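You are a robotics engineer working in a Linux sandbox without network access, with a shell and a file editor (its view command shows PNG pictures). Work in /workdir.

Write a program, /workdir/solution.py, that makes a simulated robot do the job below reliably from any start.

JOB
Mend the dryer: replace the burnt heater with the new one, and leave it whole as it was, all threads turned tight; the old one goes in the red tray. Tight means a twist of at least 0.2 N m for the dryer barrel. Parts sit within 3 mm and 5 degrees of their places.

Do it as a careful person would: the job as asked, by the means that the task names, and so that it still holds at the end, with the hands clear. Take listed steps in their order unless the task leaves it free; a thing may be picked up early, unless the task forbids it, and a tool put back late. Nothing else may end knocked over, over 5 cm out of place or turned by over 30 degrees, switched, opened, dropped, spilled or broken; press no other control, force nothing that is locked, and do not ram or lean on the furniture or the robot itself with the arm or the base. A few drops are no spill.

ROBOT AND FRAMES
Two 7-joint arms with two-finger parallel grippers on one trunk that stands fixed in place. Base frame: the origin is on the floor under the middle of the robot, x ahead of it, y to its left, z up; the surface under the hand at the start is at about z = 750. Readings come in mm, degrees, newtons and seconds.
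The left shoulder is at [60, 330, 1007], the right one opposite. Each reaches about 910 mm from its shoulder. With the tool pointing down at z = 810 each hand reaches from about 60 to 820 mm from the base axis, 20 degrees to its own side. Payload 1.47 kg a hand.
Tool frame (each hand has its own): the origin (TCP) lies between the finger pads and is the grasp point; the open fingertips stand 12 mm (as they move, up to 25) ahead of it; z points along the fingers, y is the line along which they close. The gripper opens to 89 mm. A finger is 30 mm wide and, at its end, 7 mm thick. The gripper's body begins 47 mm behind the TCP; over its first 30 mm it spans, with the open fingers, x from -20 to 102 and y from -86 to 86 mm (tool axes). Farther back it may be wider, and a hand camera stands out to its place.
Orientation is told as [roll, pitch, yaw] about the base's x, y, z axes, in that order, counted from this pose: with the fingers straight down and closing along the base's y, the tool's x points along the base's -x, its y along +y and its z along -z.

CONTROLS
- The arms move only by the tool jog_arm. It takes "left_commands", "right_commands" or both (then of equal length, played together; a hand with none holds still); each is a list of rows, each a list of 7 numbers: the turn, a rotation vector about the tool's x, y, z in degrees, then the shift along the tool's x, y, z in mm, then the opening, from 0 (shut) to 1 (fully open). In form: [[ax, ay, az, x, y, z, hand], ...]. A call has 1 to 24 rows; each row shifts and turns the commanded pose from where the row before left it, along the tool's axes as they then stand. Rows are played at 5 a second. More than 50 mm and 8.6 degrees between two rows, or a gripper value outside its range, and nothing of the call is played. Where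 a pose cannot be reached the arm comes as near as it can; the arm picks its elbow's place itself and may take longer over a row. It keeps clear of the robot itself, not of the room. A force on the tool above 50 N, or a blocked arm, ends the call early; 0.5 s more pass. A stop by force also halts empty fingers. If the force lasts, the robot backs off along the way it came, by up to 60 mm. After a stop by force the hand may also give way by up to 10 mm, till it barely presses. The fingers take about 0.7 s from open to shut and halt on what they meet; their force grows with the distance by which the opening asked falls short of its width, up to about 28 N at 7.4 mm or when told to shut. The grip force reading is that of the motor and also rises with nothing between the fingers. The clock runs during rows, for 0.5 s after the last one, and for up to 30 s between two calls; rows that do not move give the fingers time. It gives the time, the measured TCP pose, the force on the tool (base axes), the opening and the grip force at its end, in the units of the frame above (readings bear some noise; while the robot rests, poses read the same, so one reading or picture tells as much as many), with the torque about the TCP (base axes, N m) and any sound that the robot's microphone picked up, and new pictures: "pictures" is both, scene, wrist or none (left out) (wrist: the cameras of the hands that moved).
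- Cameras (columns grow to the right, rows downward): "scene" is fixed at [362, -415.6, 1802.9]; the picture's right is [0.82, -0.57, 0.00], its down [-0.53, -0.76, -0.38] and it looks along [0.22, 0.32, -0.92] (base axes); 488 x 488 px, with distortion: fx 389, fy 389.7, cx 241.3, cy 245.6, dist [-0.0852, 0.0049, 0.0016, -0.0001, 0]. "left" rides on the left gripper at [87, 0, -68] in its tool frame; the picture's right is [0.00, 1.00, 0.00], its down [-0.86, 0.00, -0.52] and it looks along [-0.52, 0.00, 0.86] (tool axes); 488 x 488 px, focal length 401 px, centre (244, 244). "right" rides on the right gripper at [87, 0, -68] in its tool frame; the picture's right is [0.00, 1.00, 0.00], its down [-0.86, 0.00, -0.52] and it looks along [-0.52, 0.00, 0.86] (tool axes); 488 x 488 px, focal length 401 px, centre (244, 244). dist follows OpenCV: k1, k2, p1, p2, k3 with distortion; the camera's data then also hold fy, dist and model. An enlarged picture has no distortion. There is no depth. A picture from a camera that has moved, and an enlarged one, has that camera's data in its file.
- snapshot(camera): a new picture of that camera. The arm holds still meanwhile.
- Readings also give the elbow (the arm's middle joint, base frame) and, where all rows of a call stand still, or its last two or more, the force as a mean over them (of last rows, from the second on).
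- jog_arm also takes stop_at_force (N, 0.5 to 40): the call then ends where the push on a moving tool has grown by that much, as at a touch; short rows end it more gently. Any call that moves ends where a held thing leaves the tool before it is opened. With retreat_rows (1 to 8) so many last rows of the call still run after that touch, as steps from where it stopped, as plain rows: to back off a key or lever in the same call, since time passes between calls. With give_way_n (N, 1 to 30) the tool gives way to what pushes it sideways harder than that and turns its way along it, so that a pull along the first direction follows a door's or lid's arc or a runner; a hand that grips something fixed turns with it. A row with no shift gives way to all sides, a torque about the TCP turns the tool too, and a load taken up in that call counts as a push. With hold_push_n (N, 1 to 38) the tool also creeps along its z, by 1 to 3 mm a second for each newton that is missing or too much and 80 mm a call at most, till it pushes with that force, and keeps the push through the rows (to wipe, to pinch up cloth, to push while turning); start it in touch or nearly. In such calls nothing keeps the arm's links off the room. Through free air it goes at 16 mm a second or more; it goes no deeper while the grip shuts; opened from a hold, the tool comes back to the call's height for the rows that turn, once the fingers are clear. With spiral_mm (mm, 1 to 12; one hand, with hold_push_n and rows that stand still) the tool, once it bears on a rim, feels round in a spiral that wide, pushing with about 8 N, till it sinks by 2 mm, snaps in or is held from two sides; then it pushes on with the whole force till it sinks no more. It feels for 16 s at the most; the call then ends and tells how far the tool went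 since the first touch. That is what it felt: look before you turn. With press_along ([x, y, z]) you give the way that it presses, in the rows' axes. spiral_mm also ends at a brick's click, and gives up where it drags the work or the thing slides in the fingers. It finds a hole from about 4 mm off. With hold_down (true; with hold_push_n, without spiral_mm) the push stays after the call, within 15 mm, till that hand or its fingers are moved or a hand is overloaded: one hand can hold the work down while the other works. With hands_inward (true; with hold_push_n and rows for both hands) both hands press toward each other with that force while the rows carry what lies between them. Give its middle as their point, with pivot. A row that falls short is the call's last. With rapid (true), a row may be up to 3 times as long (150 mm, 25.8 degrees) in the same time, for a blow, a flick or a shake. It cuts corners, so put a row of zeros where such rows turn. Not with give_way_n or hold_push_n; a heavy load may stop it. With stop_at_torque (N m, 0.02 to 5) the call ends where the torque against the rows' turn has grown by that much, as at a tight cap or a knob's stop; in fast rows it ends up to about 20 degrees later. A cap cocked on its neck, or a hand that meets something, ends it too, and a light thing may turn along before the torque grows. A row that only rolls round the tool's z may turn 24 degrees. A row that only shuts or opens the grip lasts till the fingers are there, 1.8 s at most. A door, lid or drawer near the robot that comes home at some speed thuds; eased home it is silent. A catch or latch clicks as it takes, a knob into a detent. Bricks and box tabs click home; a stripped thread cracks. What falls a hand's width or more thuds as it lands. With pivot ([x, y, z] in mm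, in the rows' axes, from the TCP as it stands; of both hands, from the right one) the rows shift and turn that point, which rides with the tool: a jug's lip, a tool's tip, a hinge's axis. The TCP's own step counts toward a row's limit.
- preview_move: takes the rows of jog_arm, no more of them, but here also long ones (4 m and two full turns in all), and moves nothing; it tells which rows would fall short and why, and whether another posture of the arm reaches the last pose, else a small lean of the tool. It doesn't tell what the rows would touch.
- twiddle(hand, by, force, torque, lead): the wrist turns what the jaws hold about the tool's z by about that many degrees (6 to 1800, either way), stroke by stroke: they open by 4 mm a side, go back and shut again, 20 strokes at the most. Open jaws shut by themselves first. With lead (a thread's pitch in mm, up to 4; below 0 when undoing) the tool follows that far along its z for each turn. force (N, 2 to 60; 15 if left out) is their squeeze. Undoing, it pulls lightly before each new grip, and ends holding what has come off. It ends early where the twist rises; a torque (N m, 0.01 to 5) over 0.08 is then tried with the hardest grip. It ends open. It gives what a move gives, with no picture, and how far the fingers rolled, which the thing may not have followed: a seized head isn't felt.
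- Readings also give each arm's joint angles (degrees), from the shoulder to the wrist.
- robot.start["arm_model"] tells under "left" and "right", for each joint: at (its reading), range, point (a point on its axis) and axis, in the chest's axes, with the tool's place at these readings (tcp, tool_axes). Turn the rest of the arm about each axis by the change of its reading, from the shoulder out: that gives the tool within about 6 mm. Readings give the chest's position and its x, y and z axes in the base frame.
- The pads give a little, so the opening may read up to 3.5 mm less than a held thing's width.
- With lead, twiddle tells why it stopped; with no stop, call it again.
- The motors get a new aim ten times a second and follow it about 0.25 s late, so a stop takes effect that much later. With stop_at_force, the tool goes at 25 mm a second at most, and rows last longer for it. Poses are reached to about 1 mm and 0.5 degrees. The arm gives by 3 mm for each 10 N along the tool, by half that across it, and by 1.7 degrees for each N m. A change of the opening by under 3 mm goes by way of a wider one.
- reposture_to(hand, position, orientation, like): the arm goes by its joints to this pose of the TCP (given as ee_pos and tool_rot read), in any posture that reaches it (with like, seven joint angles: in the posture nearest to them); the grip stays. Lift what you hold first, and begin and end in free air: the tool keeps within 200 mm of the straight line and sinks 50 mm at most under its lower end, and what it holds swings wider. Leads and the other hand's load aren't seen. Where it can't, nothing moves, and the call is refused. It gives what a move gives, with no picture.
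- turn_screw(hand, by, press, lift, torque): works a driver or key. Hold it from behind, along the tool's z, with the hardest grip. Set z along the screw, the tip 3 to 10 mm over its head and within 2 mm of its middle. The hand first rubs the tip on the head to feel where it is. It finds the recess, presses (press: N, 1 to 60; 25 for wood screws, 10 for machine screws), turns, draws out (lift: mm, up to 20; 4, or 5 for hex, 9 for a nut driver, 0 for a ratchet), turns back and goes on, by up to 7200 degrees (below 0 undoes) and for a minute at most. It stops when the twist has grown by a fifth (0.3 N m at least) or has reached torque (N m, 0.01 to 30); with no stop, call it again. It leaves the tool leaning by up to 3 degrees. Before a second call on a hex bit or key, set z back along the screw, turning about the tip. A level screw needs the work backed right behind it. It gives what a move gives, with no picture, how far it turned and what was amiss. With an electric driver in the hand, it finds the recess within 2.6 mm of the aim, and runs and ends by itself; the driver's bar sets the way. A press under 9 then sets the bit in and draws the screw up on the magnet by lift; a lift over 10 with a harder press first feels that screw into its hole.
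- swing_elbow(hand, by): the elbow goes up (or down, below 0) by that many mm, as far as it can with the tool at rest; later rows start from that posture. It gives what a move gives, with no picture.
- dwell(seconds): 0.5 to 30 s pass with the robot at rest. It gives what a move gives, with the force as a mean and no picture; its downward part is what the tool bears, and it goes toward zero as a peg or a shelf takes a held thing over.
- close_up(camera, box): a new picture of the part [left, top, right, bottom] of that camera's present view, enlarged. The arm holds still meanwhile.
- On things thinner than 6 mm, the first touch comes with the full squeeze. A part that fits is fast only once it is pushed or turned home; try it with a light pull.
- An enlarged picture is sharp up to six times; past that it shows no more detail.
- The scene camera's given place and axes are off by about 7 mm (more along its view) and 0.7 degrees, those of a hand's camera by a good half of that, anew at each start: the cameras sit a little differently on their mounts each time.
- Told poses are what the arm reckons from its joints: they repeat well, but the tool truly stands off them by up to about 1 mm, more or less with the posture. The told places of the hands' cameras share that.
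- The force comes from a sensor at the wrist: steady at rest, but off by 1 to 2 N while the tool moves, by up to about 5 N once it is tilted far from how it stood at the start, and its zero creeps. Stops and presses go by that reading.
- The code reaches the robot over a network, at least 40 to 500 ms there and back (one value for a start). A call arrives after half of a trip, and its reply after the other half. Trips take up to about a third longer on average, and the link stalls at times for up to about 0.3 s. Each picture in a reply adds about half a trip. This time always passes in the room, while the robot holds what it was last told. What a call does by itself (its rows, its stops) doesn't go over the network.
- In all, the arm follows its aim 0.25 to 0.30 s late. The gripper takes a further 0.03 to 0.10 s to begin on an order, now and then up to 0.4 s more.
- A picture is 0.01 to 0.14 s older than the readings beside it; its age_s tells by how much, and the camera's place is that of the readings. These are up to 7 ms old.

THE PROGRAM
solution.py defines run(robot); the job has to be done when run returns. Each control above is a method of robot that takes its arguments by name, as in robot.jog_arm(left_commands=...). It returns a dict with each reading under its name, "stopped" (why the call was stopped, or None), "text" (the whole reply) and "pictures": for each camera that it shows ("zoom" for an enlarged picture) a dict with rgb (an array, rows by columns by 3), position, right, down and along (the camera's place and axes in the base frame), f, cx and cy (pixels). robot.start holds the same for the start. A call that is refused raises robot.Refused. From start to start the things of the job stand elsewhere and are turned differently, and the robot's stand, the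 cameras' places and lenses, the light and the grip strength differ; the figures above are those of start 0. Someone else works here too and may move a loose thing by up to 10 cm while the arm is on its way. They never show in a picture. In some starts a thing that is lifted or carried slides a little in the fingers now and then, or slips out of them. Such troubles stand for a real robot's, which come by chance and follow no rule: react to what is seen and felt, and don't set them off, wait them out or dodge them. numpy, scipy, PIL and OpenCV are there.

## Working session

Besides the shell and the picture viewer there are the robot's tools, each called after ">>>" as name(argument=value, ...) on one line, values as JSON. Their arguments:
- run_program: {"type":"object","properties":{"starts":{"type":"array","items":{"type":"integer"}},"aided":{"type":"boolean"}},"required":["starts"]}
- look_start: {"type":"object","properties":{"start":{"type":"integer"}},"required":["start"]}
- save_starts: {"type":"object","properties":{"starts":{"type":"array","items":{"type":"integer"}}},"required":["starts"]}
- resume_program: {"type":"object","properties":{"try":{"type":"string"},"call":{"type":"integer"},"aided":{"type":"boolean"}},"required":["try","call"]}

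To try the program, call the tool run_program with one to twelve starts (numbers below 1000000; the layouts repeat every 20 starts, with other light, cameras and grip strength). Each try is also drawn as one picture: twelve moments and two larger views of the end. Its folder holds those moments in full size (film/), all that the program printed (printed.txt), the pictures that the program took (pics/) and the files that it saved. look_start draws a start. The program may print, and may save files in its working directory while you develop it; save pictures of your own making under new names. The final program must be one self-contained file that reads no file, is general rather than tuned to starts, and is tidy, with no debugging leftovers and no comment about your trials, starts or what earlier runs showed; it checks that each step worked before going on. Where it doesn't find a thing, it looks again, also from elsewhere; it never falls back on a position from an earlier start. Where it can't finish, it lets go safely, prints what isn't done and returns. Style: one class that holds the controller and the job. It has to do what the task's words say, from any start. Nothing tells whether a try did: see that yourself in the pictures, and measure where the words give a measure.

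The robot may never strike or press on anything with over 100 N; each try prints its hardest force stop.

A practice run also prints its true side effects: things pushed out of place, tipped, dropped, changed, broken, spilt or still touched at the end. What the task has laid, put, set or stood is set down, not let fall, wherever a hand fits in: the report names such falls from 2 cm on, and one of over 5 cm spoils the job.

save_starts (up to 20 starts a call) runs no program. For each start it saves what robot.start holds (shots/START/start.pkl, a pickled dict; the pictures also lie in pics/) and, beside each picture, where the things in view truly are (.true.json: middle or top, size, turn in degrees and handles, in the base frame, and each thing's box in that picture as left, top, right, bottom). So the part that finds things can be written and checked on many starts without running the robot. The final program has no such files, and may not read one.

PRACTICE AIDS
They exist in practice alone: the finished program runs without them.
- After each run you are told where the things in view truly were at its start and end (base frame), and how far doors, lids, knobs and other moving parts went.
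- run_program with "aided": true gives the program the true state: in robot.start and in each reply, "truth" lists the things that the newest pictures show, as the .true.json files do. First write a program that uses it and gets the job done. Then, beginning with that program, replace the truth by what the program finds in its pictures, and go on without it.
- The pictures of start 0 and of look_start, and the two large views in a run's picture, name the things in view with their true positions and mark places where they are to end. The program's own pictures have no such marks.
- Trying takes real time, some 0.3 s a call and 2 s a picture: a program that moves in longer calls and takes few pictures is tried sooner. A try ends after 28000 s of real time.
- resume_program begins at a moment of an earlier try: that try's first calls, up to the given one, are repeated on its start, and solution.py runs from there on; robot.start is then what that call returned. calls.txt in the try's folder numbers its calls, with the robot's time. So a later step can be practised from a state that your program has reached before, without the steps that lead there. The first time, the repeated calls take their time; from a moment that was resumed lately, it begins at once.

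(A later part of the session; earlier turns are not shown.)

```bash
_NAMES={'barrel':('dryer barrel',45),'heat shield':('heat shield',27.5),'new heater':('new heater',24),'burnt heater':('burnt heater',24)}
def _wrapv(name):
    fn=globals()[name]
    def w(view,shape,*a,**k):
        r=fn(view,shape,*a,**k); e=''
        if shape.name in _NAMES and _NAMES[shape.name][0] in _S.truth:
            t=_S.truth[_NAMES[shape.name][0]]; e='err %s ttilt %s tyaw %s'%(apply(r.pose,(0,0,_NAMES[shape.name][1]))-t['centre'],t['tilt'],t['yaw'])
        _log('~',name,'v%d'%getattr(view,'n',-1),shape.name,_f(r),e)
        _pk.dump((getattr(view,'n',-1),name,shape.name,r.pose,r.support),_FITS); _FITS.flush()
        return r
    globals()[name]=w
_FITS=open('fits.pkl','wb'); _VIEWS=open('views.pkl','wb')
for _n in('find_standing','find_held','find_lying'):
    if _n in globals(): _wrapv(_n)
_mv=make_view
def make_view(picture,mount,hand,opening):
    v=_mv(picture,mount,hand,opening); _S.n+=1; v.n=_S.n
    _pk.dump((_S.n,{**picture,'rgb':cv2.imencode('.png',picture['rgb'])[1]},mount,hand,opening,_S.truth),_VIEWS); _VIEWS.flush()
    return v
def _wrap(name):
    fn=getattr(DryerMender,name)
    @_ft.wraps(fn)
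    def w(self,*a,**k):
        _log('>',name,*map(_f,a),'call',self.robot.calls); _S.depth+=1
        if _S.depth==1 or name in('fit_on','tighten','pick_from_desk'): _pk.dump({k:v for k,v in vars(self).items() if k not in('robot','now')}|{'cam':{h:{k:v for k,v in self.robot.start['pictures'][h].items() if k!='rgb'} for h in SIDE}},open('state_%d.pkl'%self.robot.calls,'wb'))
        try: r=fn(self,*a,**k)
        except Exception as e: _S.depth-=1; _log('!',name,repr(e)); raise
        _S.depth-=1
        if r is not None: _log('<',name,_f(r), _f(self.mount[a[0]]) if name=='calibrate' else '')
        return r
    setattr(DryerMender,name,w)
for _n,_v in list(vars(DryerMender).items()):
    if callable(_v) and _n not in('__init__','run','hand_pose','winding','work_pose','overreach','play','move','rise','travel','roll','set_fingers','look','viewpoints','obstacles','clearance','grip_poses','best_hand_pose','settle','release','attempt'): _wrap(_n)
def run(robot):
    t=_time.process_time()
    try: DryerMender(_R(robot)).run()
    except Exception: _log(_tb.format_exc()); print('CRASH',_tb.format_exc()[-600:])
    _log('cpu',_time.process_time()-t)
E
cat > build.sh <<'E'
#!/bin/bash
cd /workdir/dev; cat vis.py job.py "$@" > ../solution.py; python -c "import ast;ast.parse(open('/workdir/solution.py').read())"; python -m pyflakes ../solution.py 2>/dev/null | head
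E
chmod +x build.sh; ./build.sh hook.py; python t7.py | cut -c1-150 | grep -v odd | head -8; python -c "
import pickle;st=pickle.load(open('/workdir/shots/0/start.pkl','rb'));print([k for k in st])"
```

```text
barrel p28 mean [-0.05  0.14  0.16  0.    0.    0.88] std [0.48 0.46 0.31 0.   0.   0.03] minsup 0.83 0.18s
shield p25 mean [-0.17  0.09  0.71  0.   -0.25  0.89] std [0.53 0.52 0.35 0.   0.76 0.01] minsup 0.86 0.46s
shield p12 mean [-0.28  0.13  0.37  0.   -0.22  0.85] std [0.49 0.53 0.26 0.   0.47 0.04] minsup 0.71 0.47s
heater p20 mean [-0.46  0.05  0.61  0.23 -0.21  0.73] std [0.43 0.6  0.59 0.24 0.71 0.04] minsup 0.66 1.16s
heater p22 mean [-0.25  0.03  0.18  0.1  -0.23  0.83] std [0.49 0.49 0.41 0.17 0.7  0.04] minsup 0.76 0.87s
heater p24 mean [ 0.02  0.12 -0.08  0.   -0.13  0.72] std [0.54 0.58 0.27 0.   0.46 0.04] minsup 0.63 0.19s
burnt p15 mean [-0.65  0.21  1.28  0.   -0.86  0.82] std [0.6  0.57 0.3  0.   0.64 0.03] minsup 0.78 0.34s
burnt p18 mean [-0.23  0.22  2.01  0.    0.    0.68] std [0.49 0.62 1.11 0.   1.37 0.04] minsup 0.62 0.33s
['stopped', 'text', 'clock', 'left_ee_pos', 'left_tool_rot', 'left_force', 'left_moment', 'left_gripper_width', 'left_finger_force', 'left_joint angles', 'left_elbow', 'right_ee_pos', 'right_tool_rot', 'right_force', 'right_moment', 'right_gripper_width', 'right_finger_force', 'right_joint angles', 'right_elbow', 'chest position', 'chest axes', 'pictures', 'arm_model']Traceback (most recent call last):
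  File "/workdir/dev/t7.py", line 27, in <module>
    test('hbarrel','p11','dryer barrel',BARREL,hd(BARREL,76,0),45,I)
    ~~~~^^^^^^^^^^^^^^^^^^^^^^^^^^^^^^^^^^^^^^^^^^^^^^^^^^^^^^^^^^^^
  File "/workdir/dev/t7.py", line 12, in test
    r=f(v,c,t,d); cc=apply(r.pose,(0,0,off))
  File "/workdir/dev/t7.py", line 18, in <lambda>
    def hd(shape,depth,yaw): return lambda v,c,t,d: find_held(v,shape,upright(v.tool[:3,3]-[0,0,depth],yaw))
                                                                              ^^^^^^
AttributeError: 'types.SimpleNamespace' object has no attribute 'tool'
```

```bash
cd /workdir/dev; wc -l vis.py job.py hook.py; cat vis.py
```

```text
  422 vis.py
  554 job.py
   67 hook.py
 1043 total
import cv2
import numpy as np
from scipy.spatial.transform import Rotation
from types import SimpleNamespace

DESK = 750.0
SIZE = 488
OPEN = 89.0
REACHES = (2.0, 1.5, 1.0, 0.6, 0.4, 0.3)


# ---------------------------------------------------------------- geometry

def pose(position=(0, 0, 0), turn=(0, 0, 0)):
    """4 x 4 pose from a position (mm) and a rotation vector (degrees)."""
    matrix = np.eye(4)
    matrix[:3, :3] = Rotation.from_rotvec(turn, degrees=True).as_matrix()
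    matrix[:3, 3] = position
    return matrix


def upright(position, yaw=0.0):
    return pose(position, (0, 0, yaw))


def shifted(matrix, by):
    return pose(by) @ matrix


def apply(matrix, points):
    return np.asarray(points, float) @ matrix[:3, :3].T + matrix[:3, 3]


def turn_of(matrix):
    return Rotation.from_matrix(matrix[:3, :3]).as_rotvec(degrees=True)


def yaw_of(matrix):
    return np.degrees(np.arctan2(matrix[1, 0] - matrix[0, 1], matrix[0, 0] + matrix[1, 1]))


def tilt_of(matrix):
    return np.degrees(np.arccos(np.clip(matrix[2, 2], -1, 1)))


def wrap(angle, period=360.0):
    return (angle + period / 2) % period - period / 2


def unit(vectors):
    return vectors / np.maximum(np.linalg.norm(vectors, axis=-1, keepdims=True), 1e-9)


def polar(radius, degrees, z):
    angle = np.radians(degrees)
    return np.stack(np.broadcast_arrays(radius * np.cos(angle), radius * np.sin(angle), z), -1)


# ------------------------------------------------------------------ vision

def make_shape(name, profile=(), rings=(), edges=(), ridges=(), period=None, bare=(), key=None):
    """A thing as the cameras see it; z runs up its axis from its foot.

    profile: (r, z) of its outside as a solid of revolution; rings: (r, z) of
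    circular edges; edges: straight edges; ridges: thin bright lines; period:
    the turn after which it looks the same (None if round); bare: profile
    segments that hide things but have no clean outline.
    """
    return SimpleNamespace(name=name, profile=np.array(profile, float).reshape(-1, 2), rings=rings,
                           edges=edges, ridges=ridges, period=period, bare=bare, key=key,
                           radius=max([r for r, _ in profile], default=90.0),
                           height=max([z for _, z in profile] + [end[2] for _, end in [*edges, *ridges]]))


def told_camera(picture):
    axes = np.column_stack([picture["right"], picture["down"], picture["along"]])
    return pose(picture["position"], turn_of(axes))


def make_view(picture, mount, hand, opening):
    """A hand camera's picture with all that is needed to project into it."""
    told = told_camera(picture)
    rgb = cv2.GaussianBlur(np.asarray(picture["rgb"], np.float32), (0, 0), 1.0)
    rgb *= 110.0 / max(np.percentile(rgb, 80), 20.0)
    return SimpleNamespace(rgb=rgb, told=told, camera=told @ mount, hand=hand, opening=opening, blockers=[],
                           f=picture["f"], centre=np.array([picture["cx"], picture["cy"]]) - 0.5)


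def project(view, points, camera=None):
    """Pixels and depths of base-frame points."""
    camera = view.camera if camera is None else camera
    local = (points - camera[:3, 3]) @ camera[:3, :3]
    depth = np.maximum(local[..., 2], 1.0)
    return view.centre + view.f * local[..., :2] / depth[..., None], depth


def onto_plane(view, pixels, z):
    """Where the rays through these pixels meet the level plane at height z."""
    flat = (np.asarray(pixels, float) - view.centre) / view.f
    rays = np.concatenate([flat, np.ones_like(flat[..., :1])], -1) @ view.camera[:3, :3].T
    return view.camera[:3, 3] + rays * ((z - view.camera[2, 3]) / rays[..., 2:])


def inside_solid(shape, points):
    if not len(shape.profile):
        return np.zeros(points.shape[:-1], bool)
    radius = np.interp(points[..., 2], shape.profile[:, 1], shape.profile[:, 0], left=0, right=0)
    return np.hypot(points[..., 0], points[..., 1]) < radius - 0.1


def in_sight(view, points):
    """Which points lie in the picture and not behind the fingers or a blocker."""
    pixels, depth = project(view, points)
    seen = (depth > 20) & np.all((pixels > 4) & (pixels < SIZE - 5), -1)
    eye = view.camera[:3, 3]
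    reach = np.minimum(np.linalg.norm(points - eye, axis=1), 220.0)[:, None] * np.linspace(0.3, 1, 40)
    rays = eye + unit(points - eye)[:, None] * reach[..., None]
    for shape, where in view.blockers:
        seen &= ~inside_solid(shape, apply(np.linalg.inv(where), rays) * [0.97, 0.97, 1]).any(1)
    local = apply(np.linalg.inv(view.hand), rays)
    side = np.abs(local[..., 1]) - view.opening / 2
    tips = 14 + 13 * np.sqrt(max(0.0, 1 - (view.opening / OPEN) ** 2))
    finger = (np.abs(local[..., 0]) < 17) & (side > -1.5) & (side < 30) & (local[..., 2] > -tips)
    return seen & ~finger.any(1)


def outline(view, shape, where, spacing):
    """Visible points of a shape's edges.

    Gives their places and tangents in the shape's frame, which of them are
    ridges, and the share of the outline that nothing else hides.
    """
    eye = apply(np.linalg.inv(where), view.camera[:3, 3])
    lines = [(a, b, False) for a, b in shape.edges] + [(a, b, True) for a, b in shape.ridges]
    for index, ((r0, z0), (r1, z1)) in enumerate(zip(shape.profile, shape.profile[1:])):
        if z1 - z0 > 2 and index not in shape.bare:
            cosine = (r0 + (r1 - r0) * (eye[2] - z0) / (z1 - z0)) / max(np.hypot(*eye[:2]), 1e-6)
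            for side in (-1, 1) if abs(cosine) < 1 else ():
                angle = np.degrees(np.arctan2(eye[1], eye[0]) + side * np.arccos(cosine))
                lines.append((polar(r0, angle, z0), polar(r1, angle, z1), False))
    points, tangents, ridge = [], [], []
    for start, end, flag in lines:
        span = np.subtract(end, start)
        count = max(1, round(np.linalg.norm(span) / spacing))
        points.append(start + span * (np.arange(count)[:, None] + 0.5) / count)
        tangents.append(np.tile(unit(span), (count, 1)))
        ridge += [flag] * count
    for radius, z in shape.rings:
        angles = np.linspace(0, 360, round(2 * np.pi * radius / spacing), endpoint=False)
        points.append(polar(radius, angles, z))
        tangents.append(polar(1.0, angles + 90, 0.0))
        ridge += [False] * len(angles)
    points, tangents, ridge = np.concatenate(points), np.concatenate(tangents), np.array(ridge)
    rays = points[:, None] + unit(eye - points)[:, None] * np.geomspace(1.0, 130.0, 24)[:, None]
    facing = ~inside_solid(shape, rays).any(1)
    seen = facing & in_sight(view, apply(where, points))
    return points[seen], tangents[seen], ridge[seen], seen.sum() / max(facing.sum(), 1)


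def image_lines(view, where, points, tangents):
    """Pixels, unit normals and pixels per mm of outline points."""
    pixels, depth = project(view, apply(where, points))
    along = unit(project(view, apply(where, points + 0.1 * tangents))[0] - pixels)
    return pixels, along[:, ::-1] * [1, -1], view.f / depth


def sample(image, pixels):
    grid = np.asarray(pixels, np.float32)
    return cv2.remap(image, grid[..., 0], grid[..., 1], cv2.INTER_LINEAR, borderMode=cv2.BORDER_REPLICATE)


def find_edges(view, pixels, normals, ridge, scale, reach):
    """For each point, the offset (px) along its normal of the likeliest edge, and that edge's strength."""
    sigma = np.maximum(reach * scale, 1.2)[:, None]
    half = int(min(2.5 * sigma.max(), 60)) + 6
    steps = np.arange(-half, half + 1, dtype=float)
    strip = pixels[:, None] + normals[:, None] * steps[:, None]
    sideways = (normals[:, ::-1] * [1, -1])[:, None] * 1.5
    colour = sum(sample(view.rgb, strip + k * sideways) for k in (-1, 0, 1)) / 3
    response = np.linalg.norm(np.gradient(colour, axis=1), axis=2)
    if ridge.any():
        blue = colour[ridge, :, 2]
        width = max(0.5 * np.median(scale), 0.7)
        blue = cv2.GaussianBlur(blue, (2 * int(3 * width) + 1, 1), width)
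        response[ridge] = np.maximum(-np.gradient(np.gradient(blue, axis=1), axis=1), 0) * 3 * width
    before, middle, after = response[:, :-2], response[:, 1:-1], response[:, 2:]
    strength = middle ** 2 / (middle ** 2 + 3.0 ** 2) * ((middle >= before) & (middle > after))
    merit = strength * middle ** 0.3 * np.exp(-0.5 * (steps[1:-1] / sigma) ** 2)
    best = np.arange(len(pixels)), merit.argmax(1)
    bend = np.minimum(before[best] - 2 * middle[best] + after[best], -1e-6)
    return steps[1:-1][best[1]] + np.clip(0.5 * (before[best] - after[best]) / bend, -1, 1), strength[best]


def moved(where, change, pivot=0.0):
    """The pose shifted by change[:3] and turned by change[3:] (base axes) about a point on its axis."""
    point = apply(where, (0, 0, pivot))
    return pose(point + change[:3], change[3:]) @ pose(-point) @ where


def fit(views, shape, where, freedom, reaches=REACHES, visible=0.8, mount=None):
    """Draw a shape's pose onto the edges in the views.

    freedom: how far each of x, y, z (mm) and the turns about them (degrees) may
    be off. With a mount, the camera's seat on the hand is fitted as well.
    Returns pose, support (share of the outline that lies on edges) and mount.
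    """
    spread = np.concatenate([freedom, [3, 3, 3, 0.4, 0.4, 0.4] if mount is not None else np.zeros(6)])
    free = np.flatnonzero(spread)
    state = np.zeros(12)

    def camera(view, values):
        return view.camera if mount is None else view.told @ mount @ pose(values[6:9], values[9:])

    for reach in reaches:
        now, matches, shares = moved(where, state[:6]), [], []
        for view in views:
            seen = SimpleNamespace(**{**vars(view), "camera": camera(view, state)})
            points, tangents, ridge, share = outline(seen, shape, now, 1.5)
            shares.append(share)
            if len(points):
                pixels, normals, scale = image_lines(seen, now, points, tangents)
                offset, strength = find_edges(seen, pixels, normals, ridge, scale, reach)
                matches.append((view, points, pixels + normals * offset[:, None], normals, scale, strength))
        if sum(len(match[1]) for match in matches) < 20:
            return SimpleNamespace(pose=where, support=0.0, mount=mount)

        def misses(values):
            at = moved(where, values[:6])
            return np.concatenate([((project(view, apply(at, points), camera(view, values))[0] - edge) * normals).sum(1) / scale
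                                   for view, points, edge, normals, scale, _ in matches])

        strength = np.concatenate([match[5] for match in matches])
        pixel = 1 / np.concatenate([match[4] for match in matches])
        for _ in range(3):
            miss = misses(state)
            slope = np.column_stack([(misses(state + 0.01 * np.eye(12)[k]) - miss) / 0.01 for k in free])
            weight = 6.0 * strength / (1 + (miss / np.maximum(0.7 * reach, 0.5 * pixel)) ** 2) ** 2
            prior = 1 / spread[free] ** 2
            state[free] -= np.linalg.solve(slope.T @ (slope * weight[:, None]) + np.diag(prior),
                                           slope.T @ (weight * miss) + prior * state[free])
    support = np.mean(strength * (np.abs(misses(state)) < np.maximum(0.4, pixel))) * min(1.0, np.mean(shares) / visible)
    return SimpleNamespace(pose=moved(where, state[:6]), support=float(support),
                           mount=None if mount is None else mount @ pose(state[6:9], state[9:]))


def direction_field(view, blur):
    """Edge directions as doubled-angle vectors; their length nears 1 on any clear edge."""
    gx, gy = (cv2.Sobel(view.rgb, cv2.CV_32F, *order) / 8 for order in ((1, 0), (0, 1)))
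    xx, yy, xy = (cv2.GaussianBlur(product.sum(2), (0, 0), 0.8) for product in (gx * gx, gy * gy, gx * gy))
    field = np.dstack([xx - yy, 2 * xy]) / (xx + yy + 4.0 ** 2)[..., None]
    return cv2.GaussianBlur(field, (0, 0), blur)


def edge_scores(view, field, shape, where, poses, spacing=3.0):
    """How well each of the poses, all near `where`, lays the shape's outline on edges."""
    points, tangents = outline(view, shape, where, spacing)[:2]
    if len(points) < 20:
        return np.zeros(len(poses))
    normals = image_lines(view, where, points, tangents)[1]
    doubled = np.column_stack([normals[:, 0] ** 2 - normals[:, 1] ** 2, 2 * normals[:, 0] * normals[:, 1]])
    pixels = project(view, np.einsum("kij,nj->kni", poses[:, :3, :3], points) + poses[:, None, :3, 3])[0]
    return (sample(field, pixels) * doubled).sum((1, 2)) / np.sqrt(len(points)) * np.sqrt(spacing)


def sweep(view, shape, around, span, count, turns=(0.0,), grain=1.2):
    """The likeliest poses of a shape moved level by up to `span` mm from `around` and turned by `turns`."""
    scale = view.f / max(project(view, apply(around, (0, 0, shape.height / 2)))[1], 100.0)
    step = max(grain / scale, grain / 1.5)
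    field = direction_field(view, 0.65 * step * scale)
    blocks = int(np.ceil(span / (12 * step)))
    width = 2.0 * span / blocks
    ticks = np.arange(-width / 2, width / 2, step)
    grid = np.stack(np.meshgrid(ticks, ticks, [0.0]), -1).reshape(-1, 3)
    found = []
    for i, j in np.ndindex(blocks, blocks):
        block = shifted(around, [(i + 0.5) * width - span, (j + 0.5) * width - span, 0])
        pixel = project(view, apply(block, (0, 0, shape.height / 2)))[0]
        for turn in turns if blocks == 1 or np.all(np.abs(pixel - SIZE / 2) < 0.55 * SIZE) else ():
            where = moved(block, np.array([0, 0, 0, 0, 0, turn]), shape.height / 2)
            poses = np.repeat(where[None], len(grid), 0)
            poses[:, :3, 3] += grid
            scores = edge_scores(view, field, shape, where, poses)
            found.append((scores.max(), poses[scores.argmax()]))
    best = []
    for _, where in sorted(found, key=lambda item: -item[0]):
        if len(best) < count and all(np.abs(where - other).max() > 3 * step for other in best):
            best.append(where)
    return best


def best_of(view, shape, poses, count=1):
    """Of these poses, those whose outline lies best on edges."""
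    scale = view.f / max(project(view, poses[0][:3, 3])[1], 100.0)
    field = direction_field(view, max(0.7 * scale, 0.8))
    return sorted(poses, key=lambda where: -edge_scores(view, field, shape, where, where[None])[0])[:count]


def steps_of(period, step):
    return np.arange(0, period, step) - period / 2 if period else (0.0,)


def best_fit(view, shape, starts, freedom, reaches=REACHES, visible=0.8):
    return max((fit([view], shape, where, freedom, reaches, visible) for where in starts),
               key=lambda result: result.support, default=SimpleNamespace(pose=np.eye(4), support=0.0))


def find_standing(view, shape, guess, span, leaning=False):
    """Fit a shape that stands within `span` mm of the guess; it may lean if so told."""
    key = shape.key or shape
    spin = 4 if shape.period else 0
    starts = sweep(view, key, upright(guess[:3, 3], yaw_of(guess)), span, 3, steps_of(key.period, 6))
    if shape.period and not key.period:
        starts = [best_of(view, shape, [where @ upright((0, 0, 0), turn) for turn in steps_of(shape.period, 4)])[0]
                  for where in starts]
    if not leaning or not starts:
        return best_fit(view, shape, starts, [3, 3, 2, 0, 0, spin])
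    top = best_fit(view, key, starts, [3, 3, 3, 0, 0, spin], (1.0, 0.6, 0.4)).pose
    ray = unit(apply(top, (0, 0, shape.height)) - view.camera[:3, 3])
    leans = [(a, b) for a in range(-21, 22, 3) for b in range(-21, 22, 3) if np.hypot(a, b) < 22]
    poses = [moved(top, np.array([*(ray * depth), a, b, 0]), shape.height) for a, b in leans for depth in (-4, 0, 4)]
    starts = best_of(view, shape, poses, 5) + [shifted(top, ray * depth) for depth in (-4, 0, 4)]
    return best_fit(view, shape, starts, [3, 3, 4, 5, 5, spin], (1.5, 1.0, 1.0, 0.6, 0.4, 0.3))


def find_held(view, shape, guess):
    """Fit a shape in the fingers, where it may have slid along them or swung about the pads."""
    scale = view.f / project(view, guess[:3, 3])[1]
    field = direction_field(view, max(0.7 * scale, 0.8))
    in_hand, found = np.linalg.inv(view.hand) @ guess, []
    for swing in range(-15, 16, 3):
        for slide in range(-6, 36, 6):
            around = view.hand @ pose((0, 0, -slide)) @ pose(turn=(0, swing, 0)) @ in_hand
            offsets = np.stack(np.meshgrid(np.arange(-5, 5.1), [-1, 0, 1], np.arange(-3, 3.0)), -1).reshape(-1, 3)
            poses = np.repeat(around[None], len(offsets), 0)
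            poses[:, :3, 3] += offsets @ view.hand[:3, :3].T
            scores = edge_scores(view, field, shape, around, poses)
            found.append((scores.max(), poses[scores.argmax()]))
    starts = [guess] + [where for _, where in sorted(found, key=lambda item: -item[0])[:3]]
    if shape.period:
        starts += best_of(view, shape, [where @ upright((0, 0, 0), turn) for where in starts[:2] for turn in range(-15, 16, 3)])
    return best_fit(view, shape, starts, [3, 3, 3, 3, 3, 3 if shape.period else 0], (1.0, 0.8, 0.6, 0.4, 0.3), 0.3)


def colour_maps(view):
    """How red and how coppery each pixel is, both from 0 to about 1."""
    red, green, blue = np.moveaxis(view.rgb, 2, 0)
    total = red + green + blue + 30
    return (red - 2 * green + blue) / total, np.minimum(red - green, 3 * (green - blue) - (red - green) / 2) / total


def copper_spots(view, count=5):
    """Desk positions of the most coppery spots of a heater's size."""
    scale = view.f / (view.camera[2, 3] - DESK) * 0.85
    copper = colour_maps(view)[1]
    busy = np.linalg.norm(direction_field(view, 0.5), axis=2)
    spots = cv2.GaussianBlur(np.maximum(copper - np.median(copper), 0) * busy, (0, 0), 9 * scale)
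    places = []
    for _ in range(count):
        pixel = cv2.minMaxLoc(spots)[3]
        places.append(onto_plane(view, pixel, DESK + 30) - [0, 0, 30])
        cv2.circle(spots, pixel, int(45 * scale), -1.0, -1)
    return places


def red_rectangles(view):
    """Rough poses of red patches of about the tray's size, the likeliest first."""
    mask = cv2.morphologyEx((colour_maps(view)[0] > 0.16).astype(np.uint8), cv2.MORPH_OPEN, np.ones((3, 3)))
    found = []
    for contour in cv2.findContours(mask, cv2.RETR_EXTERNAL, cv2.CHAIN_APPROX_NONE)[0]:
        corners = onto_plane(view, contour[:, 0], DESK + 22)[:, :2].astype(np.float32)
        centre, (length, width), angle = cv2.minAreaRect(corners)
        if length < width:
            length, width, angle = width, length, angle + 90
        if width > 50:
            found.append((abs(length - 142) + abs(width - 114), upright([*centre, DESK], angle)))
    return [where for _, where in sorted(found, key=lambda item: item[0])]


def clutter(view, spots, radius):
    """For each desk spot, the share of the disc round it that is not plain, visible desk."""
    light = np.log(view.rgb + 5)
    change = light - np.median(light[SIZE // 8:SIZE * 5 // 8].reshape(-1, 3), 0)
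    tint = np.ptp(change, axis=2)
    foreign = (tint > 0.35) | (np.abs(change.mean(2)) > 0.7) | (np.linalg.norm(direction_field(view, 1.0), axis=2) > 0.45)
    disc = np.concatenate([polar(r, np.linspace(0, 360, int(r), endpoint=False), 0) for r in np.arange(4, radius, 4)])
    shares = []
    for spot in spots:
        points = spot + disc
        seen = in_sight(view, points[::7]).all()
        shares.append(sample(foreign.astype(np.float32), project(view, points)[0][None]).mean() if seen else 1.0)
    return np.array(shares)


def closed(corners):
    return list(zip(corners, np.roll(corners, -1, 0)))


def rim(half_length, half_width, z, corner=15):
    """The straight sides of a rectangle with round corners."""
    return ([((corner - half_length, s * half_width, z), (half_length - corner, s * half_width, z)) for s in (-1, 1)]
            + [((s * half_length, corner - half_width, z), (s * half_length, half_width - corner, z)) for s in (-1, 1)])


BARREL = make_shape("barrel", [(28.6, 0), (28.6, 82), (27.7, 82.01), (27.7, 95.5), (21.05, 116)],
                    rings=[(28.55, 0), (28.55, 82.2), (21.05, 116), (17.9, 116)])
SLEEVE = make_shape("heat shield", [(23.6, 0), (23.6, 54.6), (23.4, 54.61), (23.4, 64.7)],
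                    rings=[(23.6, 0), (23.5, 54.6), (23.4, 64.7), (17, 64.7)])
SHIELD = make_shape("heat shield", SLEEVE.profile, SLEEVE.rings, period=180, key=SLEEVE,
                    edges=[((-9, 4.6 * bar + side, 65), (9, 4.6 * bar + side, 65))
                           for bar in range(-2, 3) for side in (-1.07, 1.07)])
STAR = [(polar(3, a, 48), polar(18.5, a, 48)) for a in range(0, 360, 60)]
FINS = [(polar(19, a, 12), polar(19, a, 47)) for a in range(0, 360, 60)]
HEATER = make_shape("new heater", [(23.5, 0), (23.5, 3), (19.8, 3.01), (19.8, 10), (18, 10.01), (18, 47.9)],
                    rings=[(23.5, 0), (23.5, 3), (19.8, 3), (19.8, 10)], ridges=STAR + FINS, period=60, bare=(2, 4),
                    key=make_shape("star", ridges=STAR, period=60))
BURNT = make_shape("burnt heater", HEATER.profile, rings=[(23.5, 0)], edges=STAR + FINS, period=60, bare=(2, 4))
BODY = make_shape("dryer body", [(33, -45), (33, -17), (24.5, -10), (24.5, -0.01), (9, 0), (9, 12), (7, 14)],
                  rings=[(9, 12), (7, 14)], period=36, bare=(0, 1, 2, 5),
                  edges=[edge for a in range(0, 360, 36)
                         for edge in closed(polar(16, a, 0) + polar(3.6, np.arange(0, 360, 30), 0))])
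TRAY = make_shape("red tray", edges=rim(70, 55, 30) + rim(67, 52, 30), period=180)
JIG = make_shape("jig", edges=closed([(-60, -60, 8), (150, -60, 8), (150, 60, 8), (-60, 60, 8)]), period=360)
```

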